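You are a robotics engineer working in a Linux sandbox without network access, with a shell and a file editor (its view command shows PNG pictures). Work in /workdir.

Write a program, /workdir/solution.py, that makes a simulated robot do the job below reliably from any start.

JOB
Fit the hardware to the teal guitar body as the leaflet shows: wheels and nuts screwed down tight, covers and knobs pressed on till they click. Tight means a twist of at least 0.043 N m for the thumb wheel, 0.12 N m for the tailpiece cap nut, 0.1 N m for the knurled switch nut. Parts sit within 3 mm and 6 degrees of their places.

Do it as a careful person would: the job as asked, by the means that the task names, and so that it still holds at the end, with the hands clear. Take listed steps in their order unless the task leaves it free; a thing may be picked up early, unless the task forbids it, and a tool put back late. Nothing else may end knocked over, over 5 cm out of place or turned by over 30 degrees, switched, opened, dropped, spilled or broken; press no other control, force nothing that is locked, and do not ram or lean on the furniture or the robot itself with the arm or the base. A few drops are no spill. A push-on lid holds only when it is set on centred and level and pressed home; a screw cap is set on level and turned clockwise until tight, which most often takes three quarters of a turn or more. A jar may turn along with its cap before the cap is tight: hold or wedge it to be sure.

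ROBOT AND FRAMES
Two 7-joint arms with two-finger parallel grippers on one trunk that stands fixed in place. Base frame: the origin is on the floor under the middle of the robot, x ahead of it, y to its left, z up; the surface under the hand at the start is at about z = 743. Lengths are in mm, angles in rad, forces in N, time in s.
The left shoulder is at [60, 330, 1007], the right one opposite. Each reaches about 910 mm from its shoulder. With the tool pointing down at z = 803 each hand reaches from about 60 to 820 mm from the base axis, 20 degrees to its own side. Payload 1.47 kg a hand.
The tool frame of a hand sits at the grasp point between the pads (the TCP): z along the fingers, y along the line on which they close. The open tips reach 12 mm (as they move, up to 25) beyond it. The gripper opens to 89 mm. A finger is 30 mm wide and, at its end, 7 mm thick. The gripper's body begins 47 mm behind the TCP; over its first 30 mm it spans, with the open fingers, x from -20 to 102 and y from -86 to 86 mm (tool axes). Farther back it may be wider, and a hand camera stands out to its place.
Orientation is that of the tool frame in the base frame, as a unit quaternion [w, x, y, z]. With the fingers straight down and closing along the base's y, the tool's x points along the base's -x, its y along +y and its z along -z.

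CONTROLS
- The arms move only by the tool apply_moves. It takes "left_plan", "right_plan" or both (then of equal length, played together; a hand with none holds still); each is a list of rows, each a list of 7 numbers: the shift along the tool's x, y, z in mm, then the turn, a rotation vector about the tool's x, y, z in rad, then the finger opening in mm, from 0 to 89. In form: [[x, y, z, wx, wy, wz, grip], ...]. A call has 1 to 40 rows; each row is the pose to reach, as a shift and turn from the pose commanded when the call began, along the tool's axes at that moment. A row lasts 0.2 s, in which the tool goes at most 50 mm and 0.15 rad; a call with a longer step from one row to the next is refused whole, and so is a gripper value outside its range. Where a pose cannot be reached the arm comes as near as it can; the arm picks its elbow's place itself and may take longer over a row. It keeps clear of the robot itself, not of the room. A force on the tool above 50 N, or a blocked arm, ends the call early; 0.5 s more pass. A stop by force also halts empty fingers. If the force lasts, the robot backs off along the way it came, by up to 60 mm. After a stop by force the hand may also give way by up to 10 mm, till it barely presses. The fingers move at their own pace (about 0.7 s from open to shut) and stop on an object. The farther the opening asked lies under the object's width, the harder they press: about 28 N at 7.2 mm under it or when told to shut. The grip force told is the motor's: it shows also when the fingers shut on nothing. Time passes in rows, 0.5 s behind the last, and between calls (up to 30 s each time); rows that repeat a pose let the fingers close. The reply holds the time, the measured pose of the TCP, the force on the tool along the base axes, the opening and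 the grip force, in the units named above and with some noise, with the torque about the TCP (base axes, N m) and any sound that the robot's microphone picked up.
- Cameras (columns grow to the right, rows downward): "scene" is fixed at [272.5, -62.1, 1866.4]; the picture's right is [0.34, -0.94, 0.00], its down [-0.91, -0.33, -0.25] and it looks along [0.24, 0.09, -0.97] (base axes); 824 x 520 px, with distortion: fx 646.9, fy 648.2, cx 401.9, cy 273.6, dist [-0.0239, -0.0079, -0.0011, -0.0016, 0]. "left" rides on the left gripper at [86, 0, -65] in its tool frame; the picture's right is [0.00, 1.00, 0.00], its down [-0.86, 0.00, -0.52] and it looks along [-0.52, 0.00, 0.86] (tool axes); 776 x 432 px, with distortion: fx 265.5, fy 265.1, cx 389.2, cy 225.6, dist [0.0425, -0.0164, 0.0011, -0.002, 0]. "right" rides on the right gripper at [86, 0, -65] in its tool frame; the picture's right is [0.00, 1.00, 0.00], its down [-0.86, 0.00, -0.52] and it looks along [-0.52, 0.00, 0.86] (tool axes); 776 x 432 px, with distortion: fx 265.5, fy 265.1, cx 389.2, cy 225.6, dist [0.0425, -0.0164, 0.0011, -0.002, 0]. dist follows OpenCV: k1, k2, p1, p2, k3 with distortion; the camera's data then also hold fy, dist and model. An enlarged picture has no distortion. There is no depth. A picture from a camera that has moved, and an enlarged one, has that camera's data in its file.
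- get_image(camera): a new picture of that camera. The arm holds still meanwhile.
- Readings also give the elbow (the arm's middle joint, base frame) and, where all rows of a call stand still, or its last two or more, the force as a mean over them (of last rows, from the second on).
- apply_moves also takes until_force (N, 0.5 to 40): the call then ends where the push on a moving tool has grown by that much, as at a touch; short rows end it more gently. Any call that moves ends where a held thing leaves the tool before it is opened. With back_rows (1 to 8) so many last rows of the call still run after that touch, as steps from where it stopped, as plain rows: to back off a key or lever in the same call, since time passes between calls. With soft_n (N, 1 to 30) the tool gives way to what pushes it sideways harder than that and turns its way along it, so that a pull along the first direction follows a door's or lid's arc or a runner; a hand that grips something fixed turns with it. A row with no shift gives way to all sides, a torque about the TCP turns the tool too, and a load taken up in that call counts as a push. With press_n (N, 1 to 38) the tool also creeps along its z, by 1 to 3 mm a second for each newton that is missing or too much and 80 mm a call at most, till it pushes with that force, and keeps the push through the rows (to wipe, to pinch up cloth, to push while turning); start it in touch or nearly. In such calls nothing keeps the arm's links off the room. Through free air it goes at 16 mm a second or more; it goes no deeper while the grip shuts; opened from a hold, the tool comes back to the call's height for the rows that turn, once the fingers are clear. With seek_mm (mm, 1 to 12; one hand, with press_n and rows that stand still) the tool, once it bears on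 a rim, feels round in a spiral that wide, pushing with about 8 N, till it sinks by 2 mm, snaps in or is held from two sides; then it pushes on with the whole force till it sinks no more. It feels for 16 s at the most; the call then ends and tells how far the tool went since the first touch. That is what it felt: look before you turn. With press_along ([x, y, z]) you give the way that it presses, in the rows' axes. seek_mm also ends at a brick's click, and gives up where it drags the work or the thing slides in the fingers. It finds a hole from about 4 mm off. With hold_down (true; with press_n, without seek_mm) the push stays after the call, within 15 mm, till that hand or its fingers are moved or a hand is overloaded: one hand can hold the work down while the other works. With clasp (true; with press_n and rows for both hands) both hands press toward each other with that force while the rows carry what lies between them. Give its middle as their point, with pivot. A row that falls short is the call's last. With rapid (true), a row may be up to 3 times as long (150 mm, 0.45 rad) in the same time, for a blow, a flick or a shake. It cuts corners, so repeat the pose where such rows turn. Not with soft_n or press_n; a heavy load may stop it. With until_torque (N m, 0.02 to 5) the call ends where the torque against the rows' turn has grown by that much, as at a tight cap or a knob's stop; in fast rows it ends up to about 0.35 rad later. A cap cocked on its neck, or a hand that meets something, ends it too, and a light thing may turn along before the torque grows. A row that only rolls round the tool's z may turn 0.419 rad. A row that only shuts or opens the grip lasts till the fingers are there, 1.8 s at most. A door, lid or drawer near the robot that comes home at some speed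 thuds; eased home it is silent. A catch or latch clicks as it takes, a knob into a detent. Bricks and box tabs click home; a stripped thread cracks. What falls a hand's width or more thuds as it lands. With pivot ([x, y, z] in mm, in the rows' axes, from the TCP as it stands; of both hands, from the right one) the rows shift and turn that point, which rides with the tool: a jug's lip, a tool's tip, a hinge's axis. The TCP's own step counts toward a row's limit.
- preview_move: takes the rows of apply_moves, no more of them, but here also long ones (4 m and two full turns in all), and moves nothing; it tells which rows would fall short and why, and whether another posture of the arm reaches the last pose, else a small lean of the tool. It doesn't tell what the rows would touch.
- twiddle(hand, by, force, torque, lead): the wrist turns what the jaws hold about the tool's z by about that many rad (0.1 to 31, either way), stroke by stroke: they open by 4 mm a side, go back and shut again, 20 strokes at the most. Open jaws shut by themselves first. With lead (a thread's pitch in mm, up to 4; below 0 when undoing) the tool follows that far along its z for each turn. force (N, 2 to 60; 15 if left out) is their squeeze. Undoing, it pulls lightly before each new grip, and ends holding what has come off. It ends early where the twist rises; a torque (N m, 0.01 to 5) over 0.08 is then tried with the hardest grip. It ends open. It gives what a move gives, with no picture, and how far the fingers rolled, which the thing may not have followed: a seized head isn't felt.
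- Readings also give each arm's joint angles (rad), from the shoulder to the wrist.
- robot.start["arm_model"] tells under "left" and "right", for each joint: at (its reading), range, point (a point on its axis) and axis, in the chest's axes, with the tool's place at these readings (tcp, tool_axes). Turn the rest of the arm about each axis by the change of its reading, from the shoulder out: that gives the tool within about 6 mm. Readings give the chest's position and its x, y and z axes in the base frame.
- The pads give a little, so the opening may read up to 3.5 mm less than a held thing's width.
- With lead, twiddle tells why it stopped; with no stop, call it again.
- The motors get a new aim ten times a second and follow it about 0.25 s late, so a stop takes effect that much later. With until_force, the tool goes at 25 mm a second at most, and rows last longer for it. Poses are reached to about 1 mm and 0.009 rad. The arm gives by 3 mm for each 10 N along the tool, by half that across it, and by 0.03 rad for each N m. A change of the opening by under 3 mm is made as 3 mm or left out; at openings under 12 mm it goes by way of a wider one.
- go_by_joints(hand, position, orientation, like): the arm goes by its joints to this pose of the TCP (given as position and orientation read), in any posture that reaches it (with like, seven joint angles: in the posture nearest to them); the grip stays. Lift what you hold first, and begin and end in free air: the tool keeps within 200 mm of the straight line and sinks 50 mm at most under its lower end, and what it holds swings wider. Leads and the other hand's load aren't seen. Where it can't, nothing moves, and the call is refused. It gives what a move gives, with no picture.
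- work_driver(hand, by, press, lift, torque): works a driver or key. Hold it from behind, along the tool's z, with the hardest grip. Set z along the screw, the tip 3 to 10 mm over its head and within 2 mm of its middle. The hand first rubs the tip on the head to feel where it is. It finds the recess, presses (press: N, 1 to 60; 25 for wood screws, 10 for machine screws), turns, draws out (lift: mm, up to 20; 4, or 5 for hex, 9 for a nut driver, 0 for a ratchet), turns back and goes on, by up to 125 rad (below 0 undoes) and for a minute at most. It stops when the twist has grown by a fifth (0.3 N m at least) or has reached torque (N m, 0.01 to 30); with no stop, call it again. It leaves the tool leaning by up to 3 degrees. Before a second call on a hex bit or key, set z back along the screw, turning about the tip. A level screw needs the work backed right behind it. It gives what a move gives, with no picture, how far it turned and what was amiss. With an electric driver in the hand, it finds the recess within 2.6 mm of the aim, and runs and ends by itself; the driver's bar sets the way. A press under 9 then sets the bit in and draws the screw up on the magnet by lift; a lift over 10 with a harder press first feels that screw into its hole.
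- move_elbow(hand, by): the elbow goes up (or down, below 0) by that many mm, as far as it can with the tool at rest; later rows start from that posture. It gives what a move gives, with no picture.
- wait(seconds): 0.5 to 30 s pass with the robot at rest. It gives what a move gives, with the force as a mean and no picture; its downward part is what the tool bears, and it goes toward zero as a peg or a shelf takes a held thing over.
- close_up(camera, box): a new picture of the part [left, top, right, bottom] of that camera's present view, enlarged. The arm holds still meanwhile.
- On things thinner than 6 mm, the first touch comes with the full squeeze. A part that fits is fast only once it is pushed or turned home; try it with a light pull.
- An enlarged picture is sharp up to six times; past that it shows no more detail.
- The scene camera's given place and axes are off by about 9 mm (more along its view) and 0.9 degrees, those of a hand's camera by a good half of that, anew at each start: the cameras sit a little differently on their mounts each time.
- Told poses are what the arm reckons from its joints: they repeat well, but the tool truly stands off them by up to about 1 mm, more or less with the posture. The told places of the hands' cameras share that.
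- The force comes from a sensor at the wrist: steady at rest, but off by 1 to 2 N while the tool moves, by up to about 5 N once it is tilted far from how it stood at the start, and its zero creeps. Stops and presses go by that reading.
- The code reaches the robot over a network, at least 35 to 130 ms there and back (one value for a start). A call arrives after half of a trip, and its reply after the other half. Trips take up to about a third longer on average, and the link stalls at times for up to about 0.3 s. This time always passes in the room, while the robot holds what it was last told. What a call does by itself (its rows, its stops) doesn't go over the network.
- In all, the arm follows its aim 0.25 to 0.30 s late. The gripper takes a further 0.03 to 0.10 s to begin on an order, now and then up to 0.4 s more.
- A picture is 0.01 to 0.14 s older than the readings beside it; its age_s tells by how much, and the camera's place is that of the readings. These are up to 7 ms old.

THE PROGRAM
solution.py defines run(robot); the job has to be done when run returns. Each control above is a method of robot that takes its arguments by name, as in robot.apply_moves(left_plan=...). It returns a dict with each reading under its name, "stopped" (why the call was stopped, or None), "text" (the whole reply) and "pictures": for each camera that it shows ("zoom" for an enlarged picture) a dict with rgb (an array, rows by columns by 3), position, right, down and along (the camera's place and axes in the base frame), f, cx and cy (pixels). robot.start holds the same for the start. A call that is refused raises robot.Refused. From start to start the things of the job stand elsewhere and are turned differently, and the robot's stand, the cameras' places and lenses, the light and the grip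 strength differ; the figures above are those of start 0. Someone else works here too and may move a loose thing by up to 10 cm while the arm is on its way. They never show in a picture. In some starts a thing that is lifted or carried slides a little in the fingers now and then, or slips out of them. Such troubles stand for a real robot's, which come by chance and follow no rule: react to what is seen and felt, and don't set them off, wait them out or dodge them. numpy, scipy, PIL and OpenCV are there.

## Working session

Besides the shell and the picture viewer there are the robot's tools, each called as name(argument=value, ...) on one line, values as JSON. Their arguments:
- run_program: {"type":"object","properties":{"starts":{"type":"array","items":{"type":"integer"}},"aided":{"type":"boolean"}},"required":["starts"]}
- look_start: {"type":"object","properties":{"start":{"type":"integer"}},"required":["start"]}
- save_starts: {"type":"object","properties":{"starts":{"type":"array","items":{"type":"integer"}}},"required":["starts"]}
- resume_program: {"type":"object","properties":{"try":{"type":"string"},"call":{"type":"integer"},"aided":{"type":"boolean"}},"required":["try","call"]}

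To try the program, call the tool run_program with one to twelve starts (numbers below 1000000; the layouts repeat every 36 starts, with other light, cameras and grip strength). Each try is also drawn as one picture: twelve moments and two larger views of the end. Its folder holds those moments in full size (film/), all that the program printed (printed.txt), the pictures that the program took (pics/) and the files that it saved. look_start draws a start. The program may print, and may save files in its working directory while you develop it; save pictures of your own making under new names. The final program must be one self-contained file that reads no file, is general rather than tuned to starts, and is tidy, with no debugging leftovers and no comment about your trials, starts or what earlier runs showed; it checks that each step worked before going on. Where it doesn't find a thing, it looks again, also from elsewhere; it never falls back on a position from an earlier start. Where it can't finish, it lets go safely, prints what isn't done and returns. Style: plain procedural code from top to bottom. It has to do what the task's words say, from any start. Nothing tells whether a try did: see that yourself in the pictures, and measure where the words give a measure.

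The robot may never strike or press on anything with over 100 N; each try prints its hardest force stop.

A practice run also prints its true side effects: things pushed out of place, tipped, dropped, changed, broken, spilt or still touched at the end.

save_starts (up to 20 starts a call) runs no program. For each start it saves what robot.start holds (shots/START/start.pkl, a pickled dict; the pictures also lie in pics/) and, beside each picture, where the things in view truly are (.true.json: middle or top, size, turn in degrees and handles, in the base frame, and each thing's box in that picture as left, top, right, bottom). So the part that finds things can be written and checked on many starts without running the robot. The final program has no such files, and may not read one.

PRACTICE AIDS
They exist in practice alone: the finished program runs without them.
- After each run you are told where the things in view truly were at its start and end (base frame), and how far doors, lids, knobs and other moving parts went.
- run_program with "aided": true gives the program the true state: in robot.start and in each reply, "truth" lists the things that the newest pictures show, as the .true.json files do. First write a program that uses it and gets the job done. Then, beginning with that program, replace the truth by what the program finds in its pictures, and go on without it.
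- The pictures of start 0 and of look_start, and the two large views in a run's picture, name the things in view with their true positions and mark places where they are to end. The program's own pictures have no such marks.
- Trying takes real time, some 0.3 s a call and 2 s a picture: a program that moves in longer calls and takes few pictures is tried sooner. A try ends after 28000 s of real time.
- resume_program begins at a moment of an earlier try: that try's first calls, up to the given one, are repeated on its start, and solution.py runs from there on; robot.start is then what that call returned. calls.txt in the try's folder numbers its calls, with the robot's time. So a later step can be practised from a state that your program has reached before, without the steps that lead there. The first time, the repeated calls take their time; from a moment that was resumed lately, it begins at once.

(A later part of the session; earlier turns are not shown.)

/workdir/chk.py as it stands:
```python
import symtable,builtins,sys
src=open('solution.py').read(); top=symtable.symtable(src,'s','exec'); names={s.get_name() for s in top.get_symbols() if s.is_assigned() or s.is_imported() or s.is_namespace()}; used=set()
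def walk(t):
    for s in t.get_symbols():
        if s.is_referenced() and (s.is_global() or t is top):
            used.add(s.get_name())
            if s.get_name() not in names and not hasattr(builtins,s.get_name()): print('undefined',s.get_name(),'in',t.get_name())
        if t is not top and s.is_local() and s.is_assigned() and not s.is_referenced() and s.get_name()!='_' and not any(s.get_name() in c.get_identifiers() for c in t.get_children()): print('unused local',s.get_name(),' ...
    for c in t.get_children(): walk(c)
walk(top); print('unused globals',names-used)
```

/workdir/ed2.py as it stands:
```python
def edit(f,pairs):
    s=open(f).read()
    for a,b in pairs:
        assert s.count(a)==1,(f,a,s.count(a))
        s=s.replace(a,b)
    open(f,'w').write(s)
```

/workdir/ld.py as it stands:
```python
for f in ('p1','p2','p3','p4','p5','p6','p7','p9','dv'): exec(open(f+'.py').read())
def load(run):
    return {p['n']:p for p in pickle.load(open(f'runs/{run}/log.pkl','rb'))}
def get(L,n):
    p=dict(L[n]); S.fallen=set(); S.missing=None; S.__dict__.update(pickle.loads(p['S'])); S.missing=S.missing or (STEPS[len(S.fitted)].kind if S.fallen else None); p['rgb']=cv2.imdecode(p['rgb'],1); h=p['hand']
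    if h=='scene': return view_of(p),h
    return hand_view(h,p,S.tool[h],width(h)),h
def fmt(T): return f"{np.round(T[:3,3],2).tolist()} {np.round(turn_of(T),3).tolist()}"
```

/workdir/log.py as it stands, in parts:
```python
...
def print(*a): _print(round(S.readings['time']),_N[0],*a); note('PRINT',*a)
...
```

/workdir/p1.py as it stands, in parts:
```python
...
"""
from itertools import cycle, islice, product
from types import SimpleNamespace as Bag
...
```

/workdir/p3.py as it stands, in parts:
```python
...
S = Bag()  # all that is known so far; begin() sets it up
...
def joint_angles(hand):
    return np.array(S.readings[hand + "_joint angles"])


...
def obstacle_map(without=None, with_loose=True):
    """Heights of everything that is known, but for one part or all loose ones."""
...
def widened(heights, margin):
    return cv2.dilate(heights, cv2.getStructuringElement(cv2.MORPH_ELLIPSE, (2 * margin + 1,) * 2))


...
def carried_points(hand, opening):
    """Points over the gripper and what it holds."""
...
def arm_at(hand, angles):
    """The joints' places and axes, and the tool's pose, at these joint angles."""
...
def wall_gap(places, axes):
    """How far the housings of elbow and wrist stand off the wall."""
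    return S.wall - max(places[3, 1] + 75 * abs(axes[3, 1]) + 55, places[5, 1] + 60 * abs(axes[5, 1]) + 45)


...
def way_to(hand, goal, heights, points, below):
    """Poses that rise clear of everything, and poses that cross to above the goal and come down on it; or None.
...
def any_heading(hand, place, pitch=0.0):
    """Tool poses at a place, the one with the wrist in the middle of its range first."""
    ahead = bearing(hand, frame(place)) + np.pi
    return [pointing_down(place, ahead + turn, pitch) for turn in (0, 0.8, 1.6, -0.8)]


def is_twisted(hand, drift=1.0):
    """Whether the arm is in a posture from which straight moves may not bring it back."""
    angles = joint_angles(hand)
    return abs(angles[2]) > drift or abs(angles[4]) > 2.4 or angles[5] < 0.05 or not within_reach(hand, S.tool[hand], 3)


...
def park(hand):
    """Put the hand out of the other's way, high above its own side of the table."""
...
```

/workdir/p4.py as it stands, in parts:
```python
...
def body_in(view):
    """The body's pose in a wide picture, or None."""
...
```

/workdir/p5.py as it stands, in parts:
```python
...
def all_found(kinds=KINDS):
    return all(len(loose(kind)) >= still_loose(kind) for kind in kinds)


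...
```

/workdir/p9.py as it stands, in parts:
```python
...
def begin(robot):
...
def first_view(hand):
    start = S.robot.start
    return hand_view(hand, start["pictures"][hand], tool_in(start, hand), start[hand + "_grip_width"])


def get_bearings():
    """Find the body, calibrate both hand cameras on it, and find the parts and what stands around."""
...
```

```bash
cd /workdir && cat p6.py
```

```text
# ---------------------------------------------------------------- taking a part

SHUT = 2  # an opening at which the fingers act as one
PAD_CORNER = (-14, 0, tip_reach(SHUT) - 1)


def grip_pose(kind, turn, pitch, roll, tips, offset=0):
    """The tool in the part's frame. A pitched hand takes the part near the low corner of its pads."""
    T = pointing_down((0, 0, 0), turn, pitch, roll)
    most = 15.5 if PARTS[kind].face < (2 if is_upright(kind) else 7) else 7
    pads = apply(T, (-np.clip(30 * pitch, -most, most), 0, tip_reach(GRIPS[kind].width)))
    return shifted(T, apply(level((0, 0, 0), turn), (offset, 0, tips)) - pads)


def turns_of(kind):
    """Turns about its own axis that leave a part looking the same."""
    return np.arange(0, 2 * np.pi, np.pi / 12 if is_round(kind) else np.pi)


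def strain(hand, T, rise):
    """What it costs the arm to work at T and up to rise above it; None if it cannot."""
    angle = wrist_angle(hand, T)
    if abs(angle) > 2.5 or not within_reach(hand, T) or not within_reach(hand, shifted(T, rise * UP), spare=10):
        return None
    return 4 * abs(angle + 0.4 * (hand == "left"))


def seat_turns(hand, step, in_hand, heights):
    """The turns at which the hand can bring the part to its seat, as (cost, turn), the best first."""
    points, found = gripper_points(GRIPS[step.kind].width + 8), []
    for turn in turns_of(step.kind):
        T = S.body @ level((*step.at, step.taken - 0.5), turn) @ inv(in_hand)
        cost = strain(hand, T, step.entry + 30 - step.taken)
        if cost is not None and headroom(heights, T, points) > 0.3:
            found.append((cost, turn))
    return sorted(found)


def righting(kind, in_hand):
    """The tool's lean that brings a held part nearest to upright, as (the part's tilt then, the lean)."""
    pitches = [np.arcsin(in_hand[0, 2])] if is_upright(kind) else [-0.5, 0.95]
    poses = [pointing_down((0, 0, 0), 0, pitch) for pitch in pitches]
    return min(((np.arccos(np.clip(top_of(kind, T @ in_hand)[2], -1, 1)), T) for T in poses), key=lambda one: one[0])


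def sequel_cost(hand, kind, step, turn, pitch, heights):
    """What it costs to seat the part after such a grasp, or to right it if it has fallen; None if that cannot be."""
    in_hand = inv(grip_pose(kind, turn, pitch, 0, GRIPS[kind].low + 1))
    if is_upright(kind):
        seats = seat_turns(hand, step, in_hand, heights)
        return seats[0][0] + 150 * abs(pitch) if seats else None
    gain = np.arccos(PARTS[kind].rest[2, 2]) - righting(kind, in_hand)[0]
    return 150 * (1.5 - gain) + 30 * (pitch < 0)


def shifts_of(kind, pitch):
    """Rolls and offsets that may get the fingers past a neighbour."""
    if is_small(kind):
        return [(0, offset) for offset in ((0,) if pitch and not on_side(kind) else (0, 5, -5, 9, -9))]
    return [(roll, offset) for roll in (0, 0.12, -0.12, 0.24, -0.24) for offset in (0, 12, -12, 24, -24)]


def is_thin(part):
    """Whether the fingers catch the part only with their tips right on the ground."""
    if part.kind == "switch ring":
        return ground_map()[tuple(cells(part.pose[:3, 3]))] > part.pose[2, 3] - 3
    return PARTS[part.kind].face < 7 and not is_upright(part.kind)


def pitches_for(part):
    """How the hand may lean to take the part. Only the corners of the pads reach down to a ring that lies flat."""
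    if part.kind == "switch ring" and is_thin(part):
        return 0.8, -0.8
    return (0, 0.15, -0.15, 0.3, -0.3, 0.45, -0.45, 0.6, -0.6) + ((0.75,) if is_upright(part.kind) else (0.8, 0.95))


def levelled(part):
    """The frame in which grasps are laid out: the part's own, but set level about its middle if it is on its side."""
    middle = PARTS[part.kind].face * UP
    return level(apply(part.pose, middle) - middle, yaw_of(part.pose)) if on_side(part.kind) else part.pose


def pads_meet(kind, tool):
    """Whether the pads cover a part on its side where it is widest."""
    x, _, z = apply(inv(tool), PARTS[kind].face * UP)
    return abs(x) < 12 and z < tip_reach(GRIPS[kind].width) - 2.8


def room_around(part):
    """What stands around a part, and the openings to try among it: the narrower the fingers' berth, the dearer."""
    heights, grip = obstacle_map(without=part), GRIPS[part.kind]
    berths = [Bag(heights=widened(heights, margin), opening=grip.width + gap, cost=cost,
                  points=np.r_[gripper_points(grip.width + gap), gripper_points(grip.width)])
              for margin, gap, cost in ((7, 14, 0), (4, 12, 6), (2, 8, 16), (1, 5, 40))]
    return Bag(heights=heights, berths=berths, low=max(grip.low, 0.5) if is_thin(part) else grip.low)


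def clear_grasps(hand, part, turn, pitch, room):
    """The grasps at this turn and pitch that the arm reaches with the fingers clear of everything else."""
    kind, grip, base, found = part.kind, GRIPS[part.kind], levelled(part), []
    top = apply(part.pose, PARTS[kind].face * UP)
    for roll, offset in shifts_of(kind, pitch):
        lowest = base @ grip_pose(kind, turn, pitch, roll, room.low, offset)
        if (cost := strain(hand, lowest, 70)) is None:
            continue
        unseen = not in_sight(room.heights, top + 2 * UP, (lowest @ S.mount[hand])[:3, 3] + 10 * UP)
        cost += 400 * abs(roll) + 2 * abs(offset) + 100 * unseen
        for berth in room.berths:
            higher = max(0, 0.8 - headroom(berth.heights, lowest, berth.points))
            tool = inv(part.pose) @ base @ grip_pose(kind, turn, pitch, roll, room.low + higher, offset)
            if pads_meet(kind, tool) if on_side(kind) else higher <= grip.high - grip.low:
                found.append(Bag(cost=cost + berth.cost + 5 * higher, tool=tool,
                                 opening=round(berth.opening + 25 * abs(roll), 1)))
    return found


def grasps(hand, part, step):
    """The ways for this hand to take the part so that it can go on with it, the best first."""
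    kind, room, found = part.kind, room_around(part), []
    lean, heights = turn_of(inv(part.pose) @ levelled(part))[1], widened(room.heights, 2)
    for pitch in pitches_for(part):
        if is_upright(kind) and sum(grasp.cost < 150 * abs(pitch) for grasp in found) > 5:
            break
        sequels = [sequel_cost(hand, kind, step, turn, pitch + lean * np.cos(turn), heights) for turn in (0, np.pi)]
        for turn, sequel in zip(turns_of(kind), cycle(sequels)):
            if sequel is not None and (options := clear_grasps(hand, part, turn, pitch, room)):
                best = min(options, key=lambda grasp: grasp.cost)
                best.cost, best.turn, best.pitch = best.cost + sequel, turn, pitch + lean * np.cos(turn)
                found.append(best)
    return sorted(found, key=lambda grasp: grasp.cost)[:10]


def above(part, grasp, gap):
    """The grasp's tool pose, drawn up till the finger tips are gap above the part."""
    return shifted(pose_of(part) @ grasp.tool, (PARTS[part.kind].height - GRIPS[part.kind].low + gap) * UP)


def lose(part, place=None):
    """Note that a part has to be looked for: where it lay, or else around the place where it left the fingers."""
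    forget(part)
    S.last_seen = part if place is None else None
    S.lost_at, S.searched_in_vain = (part.pose[:3, 3] if place is None else place)[:2], False


def see_again(hand, part, radius):
    """Correct a loose part's pose from close by, and tell by how much."""
    view = look(hand, corners_of(part.kind, part.pose, radius))
    share, kind, T = settled([view], part.kind, part.pose, 0.6, 0.04)
    found = [(share - 0.1, kind, T)]
    if share < 0.62 or tilt_of(part.pose) < 0.15:  # a part that leans is not searched anew while it lies as it lay
        found += sightings(view, part.kind, part.pose, radius, False)
    seen = likeliest([view], found)
    if seen is None or seen.kind != part.kind:
        lose(part)
        raise Setback(f"the {part.kind} is not where it was")
    change = inv(part.pose) @ seen.pose
    part.pose, part.clearness = seen.pose, max(seen.clearness, part.clearness)
    return norm(change[:3, 3]) + PARTS[part.kind].length / 2 * norm(turn_of(change))


def approach(part, step):
    """Bring the hand that suits best above the part. Tells the hand and its grasp."""
    options = {hand: grasps(hand, part, step) for hand in HANDS}
    able = [hand for hand in HANDS if options[hand]]
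    able.sort(key=lambda hand: options[hand][0].cost + 12 * (hand == "left"))
    for swing, hand in product((None, 0, 0.35, -0.3), able):
        use(hand)
        try:
            if swing is not None:
                swing_elbow(hand, swing)
            goals = [above(part, grasp, 40) for grasp in options[hand]]
            k = travel(hand, goals, options[hand][0].opening + 10, below=50)
        except NoWay:
            continue
        return hand, options[hand][k]
    lose(part)
    raise Setback(f"no hand can get at the {part.kind}")


def stretch(hand, place):
    return norm(place[:2] - SHOULDER[hand][:2])


def finger_rest(hand, part):
    """Where the fingers press on a long part to drag it: behind its middle line, as they creep on its top."""
    size = PARTS[part.kind]
    x, y, _ = unit(apply(inv(part.pose), SHOULDER[hand]) * (1, 1, 0))
    return apply(part.pose, (x * size.length / 8, -y * size.width / 4, size.height))


def fingers_on(hand, place, least_pitch=0.6):
    """The tool pose that sets the low corners of the shut pads on a place, leaning outward as far as it has to."""
    for pitch in np.arange(least_pitch, 0.92, 0.05):
        T = pointing_down((0, 0, 0), bearing(hand, frame(place)) + np.pi, pitch)
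        T = shifted(T, place - apply(T, PAD_CORNER))
        if within_reach(hand, T, spare=12):
            break
    return T


def free_slide(hand, part):
    """The shift that brings the part nearest to easy reach without touching anything."""
    heights, place, slides = widened(obstacle_map(without=part), 3), part.pose[:3, 3], [np.zeros(3)]
    points = np.r_[apply(part.pose, underside(part.kind)) + 1.5 * UP,
                   apply(fingers_on(hand, finger_rest(hand, part)), gripper_points(SHUT))]
    for turn in (0, -0.3, -0.6) if hand == "right" else (0, -0.3, 0.3, -0.6, 0.6):  # not toward the table's open edge
        for length in range(10, 200, 10):
            slide = length * np.array([-np.cos(turn), -np.sin(turn), 0])
            if headroom(heights, frame(slide), points) < 0 or stretch(hand, place + slide) < 690:
                break
            slides.append(slide)
    return min(slides, key=lambda slide: stretch(hand, place + slide) + 0.3 * norm(slide))


def draw_nearer(part):
    """If a long part lies too far out for a sure grasp, slide it toward the robot under the finger tips."""
    hand = min(HANDS, key=lambda one: stretch(one, part.pose[:3, 3]))
    if is_small(part.kind) or stretch(hand, part.pose[:3, 3]) < 730 or norm(free_slide(hand, part)) < 25:
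        return
    use(hand)
    swing_elbow(hand, 0)
    set_opening(hand, SHUT)
    try:
        travel(hand, [fingers_on(hand, finger_rest(hand, part) + (-50, 0, 45), least_pitch=0.4)])
    except NoWay:
        return
    see_again(hand, part, 14)
    spot, slide = finger_rest(hand, part), free_slide(hand, part)
    settle_on(hand, fingers_on(hand, spot + 4 * UP), within=1.5)
    if not lower(hand, 10):
        lose(part)
        raise Setback(f"the fingers did not feel the {part.kind}")
    start = S.aimed[hand]
    poses = [start] * 4 + between(start, fingers_on(hand, spot + slide), 7)
    play(hand, poses + poses[-1:] * 2, press_n=8, press_along=(-start[2, :3]).tolist())
    rise(hand, 40)
    part.pose = shifted(part.pose, 0.95 * (apply(S.tool[hand], PAD_CORNER) - spot) * (1, 1, 0))


def feel_ground(hand):
    for _ in range(2):
        lower(hand, 3)


def take(part, step):
    """Pick the part up. Tells with which hand."""
    draw_nearer(part)
    for _ in range(4):
        hand, grasp = approach(part, step)
        if see_again(hand, part, 14) < 7:
            break
    else:
        raise Setback(f"the {part.kind} does not lie still")
    grip, S.opening[hand] = GRIPS[part.kind], grasp.opening
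    settle_on(hand, above(part, grasp, 4), within=1.5)
    if see_again(hand, part, 7) > 5:
        raise Setback(f"the {part.kind} has moved")
    settle_on(hand, above(part, grasp, 2))
    z = (part.pose @ grasp.tool)[2, 3]
    for _ in range(2):
        if S.aimed[hand][2, 3] - z < 0.3 or not lower(hand, S.aimed[hand][2, 3] - z):
            break
    else:
        rise(hand, min(1.2, (grip.high - grip.low) / 2))
    if S.tool[hand][2, 3] - z > grip.high - grip.low + 1.2:
        lose(part)
        raise Setback(f"a finger met something beside the {part.kind}")
    if is_thin(part):
        feel_ground(hand)
    set_opening(hand, round(grip.width - 8, 1))
    pause(hand)
    if abs(width(hand) - grip.width + 0.5) > 2.5:
        shut = width(hand)
        set_opening(hand, grasp.opening)
        raise Setback(f"the fingers shut to {shut:.1f} mm, which is not the {part.kind}")
    in_hand = inv(grip_pose(part.kind, 0 if is_round(part.kind) else grasp.turn, grasp.pitch, 0, 0))
    in_hand[:3, 3] = apply(inv(S.tool[hand]), part.pose[:3, 3]) * (1, 0, 1)
    forget(part)
    S.held[hand], S.in_hand[hand] = part, in_hand
    if rise(hand, 20, step=5)["stopped"]:
        raise Setback(f"the {part.kind} did not come up")
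    return hand


def check_hold(hand):
    """Make sure that the part is still between the fingers."""
    part = S.held[hand]
    if width(hand) < GRIPS[part.kind].width - 4.5:
        S.held[hand] = None
        lose(part, S.tool[hand][:3, 3])
        raise Setback(f"the {part.kind} has slipped out of the fingers")


def let_go(hand):
    part, S.held[hand] = S.held[hand], None
    lose(part, S.tool[hand][:3, 3])
    set_opening(hand, round(GRIPS[part.kind].width + 8, 1))


def top_of(kind, T):
    """The way in which the top of a part points."""
    return (T @ PARTS[kind].rest)[:3, 2]


def note_other_way_up(nut):
    """The switch nut looks the same from both sides, but only its underside takes the thread."""
    if on_side(nut.kind):
        nut.pose = nut.pose @ frame(turn=np.pi * UP)
    else:
        nut.kind = "switch nut on its head"


def lay_aside(hand):
    """Lay the held part on a bare stretch of the body's top. A fallen part is tipped toward upright on the way."""
    part, in_hand = S.held[hand], S.in_hand[hand]
    heights, points, goals = widened(obstacle_map(), 8), carried_points(hand, S.opening[hand]), []
    lean, middle = righting(part.kind, in_hand)[1], in_hand @ frame(PARTS[part.kind].height / 2 * UP)
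    for at in CLEARINGS:
        for turn in np.arange(0, 2 * np.pi, np.pi / 6):
            T = level((0, 0, 0), turn) @ lean
            T = shifted(T, apply(S.body, (*at, 0)) - (T @ middle)[:3, 3])
            height = -headroom(heights, T, points)
            if (cost := strain(hand, shifted(T, height * UP), 50)) is not None:
                goals.append((cost + 10 * height, shifted(T, (height + 10) * UP)))
    travel(hand, [T for _, T in sorted(goals, key=lambda goal: goal[0])[:16]], below=10)
    for _ in range(2):
        lower(hand, 12)
    check_hold(hand)
    T, top = S.tool[hand] @ middle, top_of(part.kind, S.tool[hand] @ in_hand)
    let_go(hand)
    rise(hand, 35)
    laid = new_part(PARTS[part.kind].upright, level((*T[:2, 3], S.body[2, 3]), yaw_of(T)), part.clearness)
    if is_upright(part.kind):
        S.loose.append(laid)
    else:
        S.missing = laid.kind
        seen = examine(laid)
        if seen is not None and seen.kind.startswith("switch nut") and top @ top_of(seen.kind, seen.pose) < 0:
            note_other_way_up(seen)


# ---------------------------------------------------------------- seating a part

CLOSE_BY = (1.2, 1, 0.8, 0.6, 0.5, 0.4)  # reaches for settling on a part whose pose is known to a millimetre


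def note_shift(hand, T, least):
    """If this arm finds the body that far from where it lay, it has been moved, and that holds for both arms."""
    change = inv(S.body_by[hand]) @ T
    if norm(change[:2, 3]) + 100 * abs(yaw_of(change)) > least:
        S.body_by = {one: B @ level((*change[:2, 3], 0), yaw_of(change)) for one, B in S.body_by.items()}


def see_body(hand):
    """Correct the body's pose, as this arm reckons it, from a wide picture. Tells whether it was found near by."""
    view, shape, found = look(hand), body_shape(), []
    view.blockers += held_solids(hand)
    for reaches in ((3, 2, 1.5, 1, 0.8), (8, 6, 5, 4, 3, 2, 1.5, 1, 0.8)):
        T = fit([view], shape, S.body_by[hand], (3, 3, 0.4, 0.001, 0.001, 0.02), reaches)
        found.append((agreement(view, shape, T)[0], T))
    share, T = max(found, key=lambda one: one[0])
    S.body = T if share > 0.45 else S.body_by[hand]
    note_shift(hand, S.body, 2.5)
    return share > 0.45


def follow_body(hand):
    """Look for the body from high above, in case it has been moved."""
    note_shift(hand, find_body(hand), 4)
    S.body = S.body_by[hand]


def held_solids(hand):
    part = S.held[hand]
    if part is None:
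        return []
    size = PARTS[part.kind]
    hull = loft(footprint(part.kind, 0.8), [(1, -0.8), (1, size.height + 0.5)], spacing=99)
    return carried(hull, S.tool[hand] @ S.in_hand[hand]).solids


def see_in_hand(hand, view):
    """Correct the held part's pose in the fingers. It may have slid or tipped between the pads."""
    kind = S.held[hand].kind
    shape, spin = PARTS[kind].shape, 1e-4 if is_round(kind) else 0.02
    expected = view.tool @ S.in_hand[hand]
    T = fit([view], shape, expected, (2, 0.6, 0.4, 0.01, 0.03, spin), CLOSE_BY)
    share = agreement(view, shape, T)[0]
    if share < 0.55 or apart(T, expected) > 1.2:
        found = [(share, T)]
        for z in (0, -3, -6, 3):
            nearby = np.array([expected @ frame((x, 0, z), (0, tip, 0)) for x in np.arange(-12, 12.1, 0.4)
                               for tip in np.arange(-0.4, 0.41, 0.05)])
            T = fit([view], shape, best_of(view, shape, nearby, 2), (3, 0.6, 3, 0.03, 0.1, spin), CLOSE_BY)
            found.append((agreement(view, shape, T)[0], T))
        share, T = max(found, key=lambda one: one[0])
    if share < 0.45:
        raise Setback(f"the {kind} does not sit in the fingers as it should")
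    S.in_hand[hand] = inv(view.tool) @ T


def aim(hand, step):
    """Measure the held part and its seat in one close-up."""
    check_hold(hand)
    held = S.tool[hand] @ S.in_hand[hand]
    seated = S.body @ level((*step.at, 0), yaw_of(inv(S.body) @ held))
    view = look(hand, np.r_[corners_of(step.kind, held, 5), corners_of(step.kind, seated, 3)])
    see_in_hand(hand, view)
    view.blockers += held_solids(hand)
    S.body = fit([view], body_shape(), S.body, (0.6, 0.6, 0.1, 2e-4, 2e-4, 2e-4), (1, 0.8, 0.6, 0.5))


def over_seat(hand, step, turn, z, off=(0, 0)):
    """The tool pose that holds the part's underside z above the body at its seat."""
    return S.body @ level((*np.add(step.at, off), z), turn) @ inv(S.in_hand[hand])


def held_height(hand):
    return apply(inv(S.body), (S.tool[hand] @ S.in_hand[hand])[:3, 3])[2]


def bring(hand, step):
    """Carry the part to above its seat. Tells how it is turned there."""
    for attempt in range(2):
        turns = [turn for _, turn in seat_turns(hand, step, S.in_hand[hand], widened(obstacle_map(), 2))][:10]
        turn = turns[travel(hand, [over_seat(hand, step, turn, step.entry + 12) for turn in turns])]
        check_hold(hand)
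        if see_body(hand) or attempt:
            return turn
        follow_body(hand)


def ease_down(hand, step):
    """Lower the part on its seat and give way where the seat guides it. Tells whether the seat has taken it."""
    points, heights = gripper_points(GRIPS[step.kind].width + 8), obstacle_map()
    free, stalls = force_on(hand), 0
    for _ in range(7):
        before = held_height(hand)
        room = headroom(heights, S.tool[hand], points)
        touched = lower(hand, min(before - step.home + 2, room - 0.5), force=3.5)
        check_hold(hand)
        stalls += before - held_height(hand) < 0.8
        if not touched or stalls > (held_height(hand) > step.taken) or held_height(hand) < step.home + 0.7:
            break
        sideways = (force_on(hand) - free) * (1, 1, 0)
        if norm(sideways) > 2:
            move(hand, shifted(S.aimed[hand], 0.25 * sideways), until_force=10)
    return held_height(hand) < step.taken + 2 * (step.kind == "switch ring")  # the fingers meet the body first


def catch_thread(hand):
    """Give the held part a little turn clockwise and try it with a light pull. Tells whether the thread holds it."""
    start = S.aimed[hand]
    axis = frame((start @ S.in_hand[hand])[:3, 3])
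    turns = [axis @ frame((0, 0, -0.5), -angle * UP) @ inv(axis) @ start for angle in np.arange(1, 6) * 0.12]
    play(hand, turns + turns[-1:], until_force=12)
    before = force_on(hand)
    rise(hand, 2.5 + 0.5 * max(0, before[2]))
    check_hold(hand)
    return force_on(hand)[2] < min(before[2], 0) - 2


NUDGES = [(0, 0), (0, 0), (0.5, 0), (-0.5, 0), (0, 0.5), (0, -0.5), (0.9, 0), (-0.9, 0)]


def seat(hand, step):
    """Set the held part on its seat, press it till it clicks if it is of that sort, and let go."""
    turn = bring(hand, step)
    aim(hand, step)
    for nudge in NUDGES:
        settle_on(hand, over_seat(hand, step, turn, step.entry + 4), within=1.5)
        aim(hand, step)
        settle_on(hand, over_seat(hand, step, turn, step.entry + 1.5, nudge), within=0.4)
        taken = ease_down(hand, step)
        if step.kind == "switch nut" and held_height(hand) < 5.5:
            note_other_way_up(S.held[hand])
            raise Setback("the switch nut slides down its thread, so it is upside down")
        if taken and (not step.thread or catch_thread(hand)):
            break
        if move(hand, shifted(S.aimed[hand], (step.entry + 4 - held_height(hand)) * UP), 3, until_force=12)["stopped"]:
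            break  # the seat holds it after all
    else:
        raise Setback(f"the {step.kind} does not go on")
    check_hold(hand)
    if step.clicks:
        press(hand, (15, 25))
    let_go(hand)
    rise(hand, 35)


def press(hand, forces):
    """Press straight down, harder and harder, till a click is heard."""
    start, clicks = S.tool[hand], S.clicks
    for force in forces:
        reply = play(hand, [S.aimed[hand]] * 6, press_n=force, press_along=(-S.aimed[hand][2, :3]).tolist())
        if S.clicks > clicks or reply["stopped"] or start[2, 3] - S.tool[hand][2, 3] > 12:
            break
```

```bash
cd /workdir && python - <<'E'
from ed2 import edit
edit('p1.py',[('from itertools import cycle','from contextlib import suppress\nfrom itertools import cycle')])
E
cat > t68.py <<'E'
exec(open('ld.py').read())
import pickle,os
class R: pass
for n in sorted(os.listdir('shots'),key=int):
    st=pickle.load(open(f'shots/{n}/start.pkl','rb')); r=R(); r.start=st; begin(r)
    S.body=body_in(first_view('right')); H=widened(obstacle_map(),10); hand='left'
    ok=[way_to(hand,g,H,carried_points(hand,89),0) is not None for g in any_heading(hand,np.array([430,330,1270]))]
    ok2=[way_to(hand,g,H,carried_points(hand,89),0) is not None for g in any_heading(hand,np.array([490,165,1020]))]
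    print(n,S.body is not None,np.round(joint_angles(hand)[[2,4,5]],2),is_twisted(hand),is_twisted(hand,1.4),round(wall_gap(*arm_at(hand,joint_angles(hand))[:2])),sum(ok),sum(ok2),'R',np.round(joint_angles('right')[2],2))
E
python t68.py
cat > e30.py <<'E'


def go(robot):
    begin(robot); get_bearings(); print(len(S.loose),'found',all_found()); park('right'); park('left')
E
./mk log.py e30.py
```

```text
0 True [0.73 0.38 1.38] False False 76 4 4 R -0.14
1 True [-0.12 -0.05  1.31] False False -11 4 4 R -0.45
2 True [-0.25 -0.07  1.36] False False -4 4 4 R -0.82
3 True [-0.55 -0.12  1.19] False False -9 4 4 R -0.88
4 True [-0.09 -0.04  1.41] False False -12 4 4 R -0.21
5 True [0.96 0.33 1.24] False False 59 4 4 R -0.87
6 True [-0.12 -0.04  1.45] False False -10 4 4 R -0.79
7 True [-0.67 -0.27  1.38] False False -64 4 4 R 0.01
8 True [-0.3  -0.04  1.17] False False 15 2 4 R -0.88
9 True [-0.49 -0.28  1.58] False False -87 4 4 R 0.05
10 True [0.79 0.34 1.37] False False 81 4 4 R -0.21
11 True [-0.42 -0.11  1.4 ] False False -10 4 4 R -0.48
12 True [-0.1  -0.03  1.38] False False -1 4 4 R -0.89
13 True [-0.47 -0.25  1.51] False False -76 4 4 R 0.38
14 True [-0.48 -0.21  1.35] False False -54 4 4 R -0.17
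15 True [-0.81 -0.42  1.37] False False -98 4 4 R 0.0
16 True [-0.27 -0.14  1.54] False False -58 4 4 R 0.25
17 True [-0.47 -0.18  1.33] False False -42 4 4 R 0.0
18 True [-0.41 -0.21  1.5 ] False False -65 4 4 R -0.86
19 True [-0.24 -0.06  1.18] False False 8 4 4 R -0.45
20 True [-0.26 -0.08  1.23] False False -7 4 4 R -0.9
21 True [-0.34 -0.14  1.52] False False -40 4 4 R -0.04
22 True [0.75 0.42 1.49] False False 78 4 4 R 0.02
23 True [0.08 0.   1.35] False False 48 4 4 R -0.9
24 True [-0.49 -0.28  1.48] False False -88 4 4 R 0.15
25 True [-0.09 -0.04  1.46] False False -12 4 4 R -0.89
26 True [0.05 0.02 1.5 ] False False -2 4 4 R -0.89
27 True [-0.32 -0.15  1.47] False False -46 4 4 R 0.07
28 True [-0.25 -0.08  1.41] False False -10 4 4 R -0.24
29 True [-0.16 -0.06  1.39] False False -7 4 4 R -0.83
30 True [-0.26 -0.08  1.22] False False -7 4 4 R -0.9
31 True [ 1.85 -0.55  1.42] True True -110 4 4 R -0.13
57 True [-0.4  -0.19  1.53] False False -57 4 4 R -0.39
58 True [-0.35 -0.16  1.34] False False -44 4 4 R 0.16
67 True [-2.06  0.97  1.87] True True 89 4 4 R -0.14
```

run_program(starts=[67], aided=true)

```text
start 67: the program ran to its end; ended at 199 s after 187 calls; force stops 0; side effects: none; picture: runs/051_start67/film.png
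truly, at the start (base frame, mm): saddle bridge middle [582.0, 314.0, 746.0], turned 3.0 degrees; tailpiece middle [541.0, 470.0, 746.0], turned 176.0 degrees; switch ring middle [517.0, 337.0, 756.0], turned -94.0 degrees; soapbar pickup middle [360.0, -298.0, 751.0], turned -82.0 degrees; soapbar pickup middle [512.0, -271.0, 751.0], turned -93.0 degrees; knurled switch nut middle [514.0, 287.0, 756.0], turned -94.0 degrees; soapbar cover middle [824.0, 310.0, 747.0], turned -166.0 degrees; thumb wheel middle [652.0, 407.0, 743.0], turned -95.0 degrees; tailpiece cap nut middle [624.0, 263.0, 747.0], turned 85.0 degrees; soapbar cover middle [618.0, -282.0, 747.0], turned -153.0 degrees; thumb wheel middle [716.0, 278.0, 743.0], turned -1.0 degrees; tailpiece cap nut middle [378.0, 378.0, 747.0], turned 5.0 degrees; gold knob middle [430.0, 449.0, 747.0], turned 159.0 degrees; black knob middle [493.0, 420.0, 747.0], turned 56.0 degrees; gold knob middle [334.0, 449.0, 747.0], turned -134.0 degrees; black knob middle [630.0, 340.0, 747.0], turned -4.0 degrees
truly, at the end (base frame, mm): saddle bridge middle [582.0, 314.0, 746.0], turned 3.0 degrees; tailpiece middle [541.0, 470.0, 746.0], turned 176.0 degrees; switch ring middle [517.0, 337.0, 756.0], turned -94.0 degrees; soapbar pickup middle [360.0, -298.0, 751.0], turned -82.0 degrees; soapbar pickup middle [512.0, -271.0, 751.0], turned -93.0 degrees; knurled switch nut middle [514.0, 287.0, 756.0], turned -94.0 degrees; soapbar cover middle [824.0, 310.0, 747.0], turned -166.0 degrees; thumb wheel middle [652.0, 407.0, 743.0], turned -95.0 degrees; tailpiece cap nut middle [624.0, 263.0, 747.0], turned 85.0 degrees; soapbar cover middle [618.0, -282.0, 747.0], turned -153.0 degrees; thumb wheel middle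 [716.0, 278.0, 743.0], turned -1.0 degrees; tailpiece cap nut middle [378.0, 378.0, 747.0], turned 5.0 degrees; gold knob middle [430.0, 449.0, 747.0], turned 159.0 degrees; black knob middle [493.0, 420.0, 747.0], turned 56.0 degrees; gold knob middle [334.0, 449.0, 747.0], turned -134.0 degrees; black knob middle [630.0, 340.0, 747.0], turned -4.0 degrees
183 186 16 found True
```

```bash
cd /workdir; cat p5.py p7.py
```

```text
# ---------------------------------------------------------------- finding the parts

PEDESTALS = {"switch ring": 7, "switch nut": 5}  # how high these two stand on the peg board
FAINT = ("saddle bridge", "tailpiece")  # bright metal with chamfers: their edges show poorly


def is_small(kind):
    return PARTS[kind].length < 50


def is_upright(kind):
    return PARTS[kind].upright == kind


def on_side(kind):
    return kind.endswith("side")


def kinds_to_tell_apart(small):
    """The kinds that may be lying about; one that has gone missing on its side and head, too.

    Knobs are told apart by colour, after their shape is found. The switch nut looks the same on its head.
    """
    kinds = [kind for kind, part in PARTS.items() if is_small(kind) == small and still_loose(part.upright)
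             and (is_upright(kind) or part.upright == S.missing)]
    alike = [kind.replace("black", "gold").replace("switch nut on its head", "switch nut") for kind in kinds]
    return list(dict.fromkeys(alike))


def new_part(kind, pose, clearness, on_body=None):
    """A loose part has a pose in the base frame, a fitted one on the body."""
    return Bag(kind=kind, pose=pose, clearness=clearness, on_body=on_body)


def lies_over(part, place, margin):
    x, y, _ = apply(inv(pose_of(part)), place)
    size = PARTS[part.kind]
    return abs(x) < size.length / 2 + margin and abs(y) < size.width / 2 + margin


def bearing_map(kind):
    """Heights of what a part of this kind may lie on."""
    return obstacle_map(with_loose=False) if PARTS[kind].upright == S.missing else ground_map()


def on_pedestal(kind, z):
    return kind in PEDESTALS and abs(z - table_z() - BOARD.height - PEDESTALS[kind]) < 0.5


def levels_under(kind, T, heights):
    """The heights at which a part may rest there."""
    at = cells(apply(T, underside(kind, 2)))
    levels = []
    for z in np.unique(heights[at[:, 0], at[:, 1]]):
        if z < table_z() + 75 and not (levels and z < levels[-1] + 1.5):
            levels.append(float(z))
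    if kind in PEDESTALS and any(abs(z - table_z() - BOARD.height) < 0.5 for z in levels):
        levels.append(table_z() + BOARD.height + PEDESTALS[kind])
    return levels


def resting(kind, place, yaw, heights):
    """The pose in which a part comes to rest at a place, leaning on whatever lies under it."""
    points = underside(kind, -0.5)
    at = cells(apply(level((*place, 0), yaw), points))
    under = heights[at[:, 0], at[:, 1]] - points[:, 2]
    slope_x, slope_y, z = linprog(UP, -np.c_[points[:, :2], np.ones(len(points))], -under, bounds=(None, None)).x
    return level((*place, z), yaw) @ frame(turn=(np.arctan(slope_y), -np.arctan(slope_x), 0))


def ways_to_rest(view, kind, T, heights):
    """Poses in which a part may rest that looks as if it lay level at T, at or near a step in the ground."""
    face, eye, poses = PARTS[kind].face * UP, view.camera[:3, 3], []
    sight = apply(T, face) - eye
    for doubt in ((0, 0), *circle(2.5, 4)):
        rest = T
        for _ in range(2):
            rest = resting(kind, rest[:2, 3] + doubt, yaw_of(T), heights)
            top = apply(rest, face)
            rest = shifted(rest, eye + sight * (top[2] - eye[2]) / sight[2] - top)
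        fits = tilt_of(rest) < 0.6 and abs(rest[2, 3] - T[2, 3]) < 3 + 0.3 * PARTS[kind].length
        if fits and not any(abs(one[2, 3] - rest[2, 3]) + 20 * norm(one[:3, 2] - rest[:3, 2]) < 1.2 for one in poses):
            poses.append(rest)
    return poses


def clearness(view, kind, T):
    """How well a close-up shows a part at T. What a busy background would match by chance does not count."""
    shape, within = PARTS[kind].shape, 0.4 if kind in FAINT else 0.25
    share, count = agreement(view, shape, T, within)
    if share > 0.4:
        chance = np.median([agreement(view, shape, T @ frame((*off, 0)), within)[0] for off in circle(2.6, 5)])
        share -= max(0, chance - 0.25)
    return share * min(1, count / 0.6 / max(1, len(telling(facing_edges(view, shape, T)))))


def settled(views, kind, T, lift, tilt):
    """A part's pose settled on close-ups, as (clearness, kind, pose). It may lie that much higher or more tilted."""
    turns = (1e-4, 0.15, 0.1) if on_side(kind) else (tilt, tilt, 1e-4 if is_round(kind) else 0.1)
    T = fit(views, PARTS[kind].shape, T, (5, 5, lift, *turns), (2, 1.5, 1, 0.8, 0.6, 0.5, 0.4))
    return np.mean([clearness(view, kind, T) for view in views]), kind, T


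def sightings(view, kind, near, radius, any_way):
    """The ways in which a part of this kind could lie near that pose in a close-up, as (clearness, kind, pose).

    A part on its side is turned about as at that pose, unless it may lie any way round.
    """
    size, heights, found = PARTS[kind], bearing_map(kind), []
    around = near[:2, 3] if on_side(kind) else None
    fans = [[0]] if is_round(kind) else [yaw_of(near) + np.arange(-0.3, 0.31, 0.03)]
    if on_side(kind) and any_way:
        fans = np.linspace(-np.pi, np.pi, 64, endpoint=False).reshape(8, 8)
    (x, y, _), half = near[:3, 3], radius + max(size.length, size.width) / 2 + size.height + 4
    for z in levels_under(kind, near, heights):
        flat = flattened(view, z, (x - half, x + half, y - half, y + half), 0.5 if is_small(kind) else 0.7)
        matches = [candidates(flat, size.shape, size.face, yaws, 8, 0.15, around) for yaws in fans]
        for T in sum(([T for _, T in some if apart(T, near) < radius][:2] for some in matches), []):
            if levels_under(kind, T, heights) == [z] or on_pedestal(kind, z) or on_side(kind):
                found.append(settled([view], kind, T, 0.6, 0.004))
            else:
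                found += [settled([view], kind, rest, 0.6, 0.04) for rest in ways_to_rest(view, kind, T, heights)]
    return found


def likeliest(views, found):
    """The part that the best of some sightings stands for; None if it is not clear enough."""
    share, kind, T = max(found, key=lambda one: one[0], default=(0, None, None))
    if share < 0.52:
        return None
    if "knob" in kind:
        spots = np.c_[circle(10.5 if is_round(kind) else 4), np.full(32, PARTS[kind].height - 0.6)]
        red, _, blue = np.median([colour_at(view, T, spots) for view in views], axis=0)
        kind = ("gold " if (red - blue) / (red + blue + 20) > 0.38 else "black ") + kind.split(" ", 1)[1]
    return new_part(kind, T, share)


def in_sight(heights, place, eye):
    return headroom(heights, np.eye(4), np.linspace(place, eye, 80)) > 0


def hand_for(place):
    return "left" if place[1] > 90 else "right"


def views_around(part):
    """Close-ups of a loose part from up to three sides."""
    middle = apply(part.pose, PARTS[part.kind].height / 2 * UP)
    hand, ground, heights, views = hand_for(middle), widened(ground_map(), 7), widened(obstacle_map(), 10), []
    ahead, points = bearing(hand, part.pose) + np.pi, gripper_points(89)
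    use(hand)
    for turns in ((2.1, 1.7, 2.5, 1.3), (0, 0.4, -0.4, 0.8, -0.8), (-2.1, -1.7, -2.5, -1.3)):
        goals = [pointing_down(middle, ahead + turn, pitch) @ frame((0, 0, -75))
                 for pitch, turn in product((0, -0.3, 0.3, 0.6), turns)]
        goals = [shifted(T, max(0, 15 - headroom(heights, T, points)) * UP) for T in goals]
        goals = [T for T in goals if within_reach(hand, T) and T[2, 3] < middle[2] + 160
                 and in_sight(ground, part.pose[:3, 3] + 12 * UP, (T @ S.mount[hand])[:3, 3])]
        try:
            travel(hand, goals, opening=89)
        except NoWay:
            continue
        views.append(look(hand, corners_of(part.kind, part.pose, 18)))
    return views


def holes_show(views, kind, T):
    """How well the views show the holes of a part at T, from -0.5 to 0.5. They tell which way round it lies."""
    shape = PARTS[kind].shape
    holes = Bag(edges=shape.edges[(shape.edges[:, 6:9] == shape.edges[:, 9:12]).all(1)], solids=shape.solids)
    shares = [share for share, count in (agreement(view, holes, T, 0.4) for view in views) if count]
    return np.mean(shares) - 0.5 if shares else 0


def examine(part):
    """From one side, a fallen part is easily mistaken. Look at it from several, and note what is there, if anything."""
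    views, guesses = views_around(part), []
    for view, kind in product(views, kinds_to_tell_apart(is_small(part.kind))):
        if len(views) > 1 or is_upright(kind):
            guesses += sorted(sightings(view, kind, part.pose, 20, True), key=lambda one: -one[0])[:3]
    if len(views) > 1 and not on_side(part.kind):  # it may lean on something
        tips = np.r_[circle(0.25, 6), circle(0.5, 8)]
        guesses += [settled(views, part.kind, part.pose @ frame(turn=(*tip, 0)), 1.5, 0.1) for tip in tips]
    found = [settled(views, kind, T, 1.5, 0.1) for share, kind, T in guesses if share > 0.4]
    found = [(share + 0.4 * holes_show(views, kind, T), kind, T) for share, kind, T in found if share > 0.5]
    seen = likeliest(views, found)
    if seen is None or is_known(seen):
        return None
    S.loose.append(seen)
    return seen


def matches_in(flat, kind):
    """Where a flattened wide picture looks like a part of this kind, as (score, pose)."""
    size, small = PARTS[kind], is_small(kind)
    yaws = [0] if is_round(kind) else np.arange(0, np.pi, 0.2 if small else 0.07)
    if not on_side(kind):
        return candidates(flat, size.shape, size.face, yaws, 20, 0.48 if small else 0.4)
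    found, half, step = [], 70, round(80 / flat.cell)
    for i, j in np.argwhere(cv2.dilate(flat.valid.astype(np.uint8), np.ones((step, step)))[::step, ::step]):
        x, y = flat.origin + flat.cell * step * np.array([i, j])
        tile = flattened(flat.view, flat.z, (x - half, x + half, y - half, y + half), flat.cell)
        found += [(score, T) for score, T in candidates(tile, size.shape, size.face, yaws, 3, 0.4, (x, y))
                  if abs(T[:2, 3] - (x, y)).max() < 45]
    return found


def spots_in(view):
    """Where a wide picture may show a part, as (kind, pose): table before body, long before small, then by score."""
    (x, y, z), spots = view.camera[:3, 3], []
    reach = 1.1 * (z - table_z())
    box = (max(x - reach, 150), min(x + reach, 1000), max(y - reach, -560), min(y + reach, S.wall - 20))
    ground = ground_map()
    for height in (table_z(), S.body[2, 3]):
        flat = flattened(view, height, box, 1.2)
        for kind in kinds_to_tell_apart(False) + kinds_to_tell_apart(True):
            spots += [(height, is_small(kind), -score, kind, T) for score, T in matches_in(flat, kind)
                      if abs(ground[tuple(cells(T[:3, 3]))] - height) < 20]
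    return [spot[3:] for spot in sorted(spots, key=lambda spot: spot[:3])]


def explained(view, kind, T):
    """Whether something known accounts for what the view shows at this spot."""
    place, eye = apply(T, PARTS[kind].face * UP), view.camera[:3, 3]
    for part in S.loose + S.fitted:
        top = pose_of(part)[2, 3] + PARTS[part.kind].face
        if lies_over(part, eye + (place - eye) * (top - eye[2]) / (place[2] - eye[2]), 5):
            return True
    if S.leaflet is not None:
        x, y, _ = apply(inv(S.leaflet), place)
        if x > 0 and abs(y) < LEAFLET.width / 2:
            return True
    on_body = apply(inv(S.body), place)
    return on_body[2] > -20 and any(norm(on_body[:2] - at) < 9 for at in FITTINGS if at not in CAVITIES)


def still_loose(kind):
    """How many parts of this kind must be lying about."""
    taken = S.fitted + [part for part in S.held.values() if part is not None]
    return sum(step.kind == kind for step in STEPS) - sum(PARTS[part.kind].upright == kind for part in taken)


def forget(part):
    S.loose = [one for one in S.loose if one is not part]


def is_known(part):
    return any(lies_over(one, part.pose[:3, 3], 0) for one in S.loose + S.fitted)


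def survey(hand):
    """Note the surroundings and every loose part that the hand's camera sees from where it is."""
    view = look(hand)
    note_surroundings(view)
    spots, finds = [], []
    for kind, T in spots_in(view):
        looked_at = any(small == is_small(kind) and apart(T, there) < 14 for small, there in spots)
        if not looked_at and not explained(view, kind, T):
            spots.append((is_small(kind), T))
            close = look(hand, corners_of(kind, T, 14))
            found = [sightings(close, one, T, 16, True) for one in kinds_to_tell_apart(is_small(kind))]
            part = likeliest([close], sum(found, []))
            if part is not None and not is_known(part):
                S.loose.append(part)
                finds.append(part)
    if S.missing:
        for part in finds:
            forget(part)
        for part in sorted(finds, key=lambda part: -part.clearness):
            if not all_found([S.missing]) or part.clearness > 0.75:
                examine(part)
    for kind in KINDS:
        for part in loose(kind)[still_loose(kind):]:
            if part.clearness < 0.75 or not is_upright(part.kind):
                forget(part)


def loose(kind):
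    """The loose parts of this kind that are known, the clearest first."""
    return sorted((part for part in S.loose if PARTS[part.kind].upright == kind), key=lambda part: -part.clearness)


VIEWPOINTS = {"right": [(400, -210), (620, -210), (620, 20)], "left": [(640, 150), (650, 310), (430, 300)]}
MORE_VIEWPOINTS = [(730, 300, 980), (380, 130, 1010), (540, 260, 960), (380, -20, 1010),
                   (730, -330, 980), (380, -300, 1010), (540, -280, 960), (660, -100, 960)]


def search(places, found):
    """Survey from one place after another, till found() says that it is enough."""
    for x, y, z in places:
        if found():
            break
        far = x > 700 and abs(y - S.body[1, 3] - 20) > 200  # the leaflet stands in between
        place = np.clip(x, 380, 730 if far else 660), np.clip(y, -330, S.wall - 190), z
        hand = hand_for(place)
        use(hand)
        try:
            travel(hand, any_heading(hand, place, pitch=0.65 if far else 0.3), opening=89)
        except NoWay:
            continue
        survey(hand)


def all_found(kinds=KINDS):
    return all(len(loose(kind)) >= still_loose(kind) for kind in kinds)


def find(kind):
    """A loose part of this kind. If one is missing, look for it: where it lay, around there, then all over."""
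    if not all_found([kind]) and not S.searched_in_vain:
        S.missing, last_seen, S.last_seen = kind, S.last_seen, None
        if last_seen is not None:
            examine(last_seen)
        x, y = S.lost_at
        places = [(x + dx, y + dy, 960) for dx, dy in ((0, 0), (70, -70), (-70, 70))]
        places += [(x, y, 1010) for hand in HANDS for x, y in VIEWPOINTS[hand]] + MORE_VIEWPOINTS
        search(places, lambda: all_found([kind]))
        if not all_found([kind]):
            S.searched_in_vain = True
            raise Setback(f"a {kind} is missing")
    if not loose(kind):
        raise Stuck(f"the {kind} is not to be found")
    return max(loose(kind), key=lambda part: part.pose[2, 3] > S.body[2, 3] - 20)  # one on the body may be in the way


# ---------------------------------------------------------------- checking and making fast

def hand_over(step, z, opening):
    """Bring a hand upright over the seat, its finger tips z above the body. Tells which hand.

    Screwing swings the elbow about, so it falls to the right hand, which is far from the wall.
    """
    for hand in ("right", "left") if step.thread else sorted(HANDS, key=lambda one: S.tool[one][2, 3]):
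        place = apply(S.body, (*step.at, z + tip_reach(opening)))
        goals = [pointing_down(place, yaw_of(S.body) + turn) for turn in turns_of(step.kind)]
        goals = [T for T in goals if strain(hand, shifted(T, -z * UP), z) is not None]
        goals.sort(key=lambda T: strain(hand, T, 0) + 3 * abs(wrap(yaw_of(T) - yaw_of(S.tool[hand]))))
        if goals:
            use(hand)
            try:
                travel(hand, goals[:8], opening=opening)
            except NoWay:
                continue
            return hand
    raise Setback(f"no hand gets over the seat of the {step.kind}")


def inspect(step):
    """Look at a seat. Tells the hand, and the part's pose on the body if the part is on that seat."""
    size = PARTS[step.kind]
    for attempt in range(2):
        hand = hand_over(step, max(step.entry, step.taken + size.height) + 15, min(size.width + 30, 89))
        if see_body(hand) or attempt:
            break
        follow_body(hand)
    seat_pose = S.body @ frame((*step.at, step.home))
    view = look(hand, np.r_[corners_of(step.kind, seat_pose, 8), corners_of(step.kind, shifted(seat_pose, 10 * UP), 8)])
    view.blockers += carried(body_shape(), S.body).solids
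    found, spin = [], 1e-4 if is_round(step.kind) else 0.02
    for proud in np.arange(0, min(step.entry, step.taken + 6) - step.home + 0.1, 1.5):
        T = fit([view], size.shape, seat_pose @ frame(proud * UP), (0.15, 0.15, 2, 0.03, 0.03, spin), CLOSE_BY)
        found.append((agreement(view, size.shape, T)[0], T))
    share, T = max(found, key=lambda one: one[0])
    return hand, inv(S.body) @ T if share > (0.4 if step.kind in FAINT else 0.61) else None


def is_home(step, T):
    return T is not None and abs(T[2, 3] - step.home) < 2.2 and tilt_of(T) < 0.1


def upright_at(step, z, heading):
    """The tool pose upright over the seat, with the TCP z above the body."""
    return pointing_down(apply(S.body, (*step.at, z)), heading)


def screw(hand, step, T):
    """Turn the part that sits on its thread at T till it is tight. Tells False if it turns and turns in vain."""
    grip, thread, z = GRIPS[step.kind], step.thread, T[2, 3]
    opening, heading, above_top = round(grip.width + 8, 1), yaw_of(S.aimed[hand]), PARTS[step.kind].height + 2

    def grip_at(z):
        return upright_at(step, max(z + grip.low, thread.floor) + tip_reach(grip.width), heading)

    S.opening[hand] = opening
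    settle_on(hand, shifted(grip_at(z), above_top * UP))
    if lower(hand, above_top) and S.tool[hand][2, 3] > grip_at(z)[2, 3] + 1.5:
        raise Setback(f"a finger met something beside the {step.kind}")
    for _ in range(thread.turns + 2):
        reply = call("twiddle", hand=hand, by=2 * np.pi, force=15, torque=thread.torque, lead=thread.lead)
        S.aimed[hand], gripped = S.tool[hand], abs(width(hand) - opening - 1) < 3.5
        tight = "rose to the torque" in reply["text"]
        if not gripped or (reply["stopped"] and not tight):
            raise Setback(f"the fingers did not turn the {step.kind}")
        if tight:
            break
        z = max(step.home, z - thread.lead)
        settle_on(hand, grip_at(z), within=1.0)
    rise(hand, 35)
    return tight


def push_home(hand, step, T):
    """Press on the part that sits on its seat at T with the tips of the shut fingers."""
    S.opening[hand] = 12
    top = T[2, 3] + PARTS[step.kind].height + tip_reach(12)
    settle_on(hand, upright_at(step, top + 5, yaw_of(S.aimed[hand])))
    if lower(hand, 10):
        press(hand, (15, 25, 34))
    rise(hand, 35)
```

```bash
cd /workdir && ./mk && python chk.py | head -20; awk 'length>120' solution.py; wc -l solution.py; grep -n "#" p1.py p2.py | cut -c1-170; grep -n -i "open(\|pickle\|truth\|debug\|trial\|earlier\|start [0-9]" solution.py
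```

```text
unused local telling in samples
unused local met in agreement
unused local outline in corners_of
unused local shares in underside
unused local z0 in gripper_points
unused local ys in gripper_points
unused local rest in way_to
unused local places in way_to
unused local ahead in any_heading
unused local z in body_near
unused local place in calibrate
unused local turn in calibrate
unused local body in misfit
unused local mount in misfit
unused local up in find_leaflet
unused local around in sightings
unused local flat in sightings
unused local spots in likeliest
unused local ground in views_around
unused local heights in views_around
2236 solution.py
p1.py:20:# ---------------------------------------------------------------- geometry
p1.py:85:# ---------------------------------------------------------------- edge models
p1.py:86:# A shape has convex solids that hide things, and edge samples: point, direction, the normals of the two
p1.py:87:# faces that meet there, whether it is a crease or shows only as a silhouette, and whether it is telling.
p1.py:88:# Telling edges border a face that looks upward; those show best, also on bright metal.
p1.py:154:# ---------------------------------------------------------------- the things of the job
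p1.py:155:# A part's origin is the middle of its underside, with x along its length. Its face is the height at which most of
p1.py:156:# its telling edges lie.
p1.py:193:# The body's origin is the middle of the bridge cavity's mouth, with y toward the tail.
p1.py:208:CLEARINGS = [(45, 172), (100, 115), (0, 170), (95, 40)]  # bare stretches of the top, where a part can be laid aside
p1.py:221:# Grips: the width between the pads, and how low and how high above the underside the finger tips may be.
p1.py:236:# A small part that has fallen may lie on its side or on its head. Each such way to lie is a kind of its own.
p1.py:238:TUMBLERS = {  # their whole shape, and the radius of the hole in their underside
p1.py:274:# The leaflet's steps. Three heights of the part's underside above the body go with each: where the part meets its
p1.py:275:# seat, under which the seat has taken it, and at home. A thread's floor is the least height at which the finger tips
p1.py:276:# begin a turn; its torque leaves a margin over what counts as tight.
p1.py:296:# ---------------------------------------------------------------- the gripper
p2.py:3:# ---------------------------------------------------------------- pictures
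p2.py:101:# ---------------------------------------------------------------- matching
```

```bash
cd /workdir && cp solution.py old3/final_candidate_2.py && ls runs | sed -n 's/.*start\([0-9]*\).*/\1/p' | sort -n | uniq | tr '\n' ' '; echo; tail -5 solution.py
```

```text
0 1 2 3 4 5 6 7 8 9 10 11 12 13 14 15 16 17 18 19 20 21 22 23 24 25 26 27 28 29 30 31 36 37 38 39 40 41 42 43 44 45 46 47 48 49 50 51 52 53 54 55 57 58 60 62 66 67 74 75 
            fit_part(step)
        print("All the hardware is fitted.")
    except Stuck as why:
        print(f"Stopped: {why}. Not fitted: {', '.join(step.kind for step in STEPS[len(S.fitted):])}.")
    clear_away()
```

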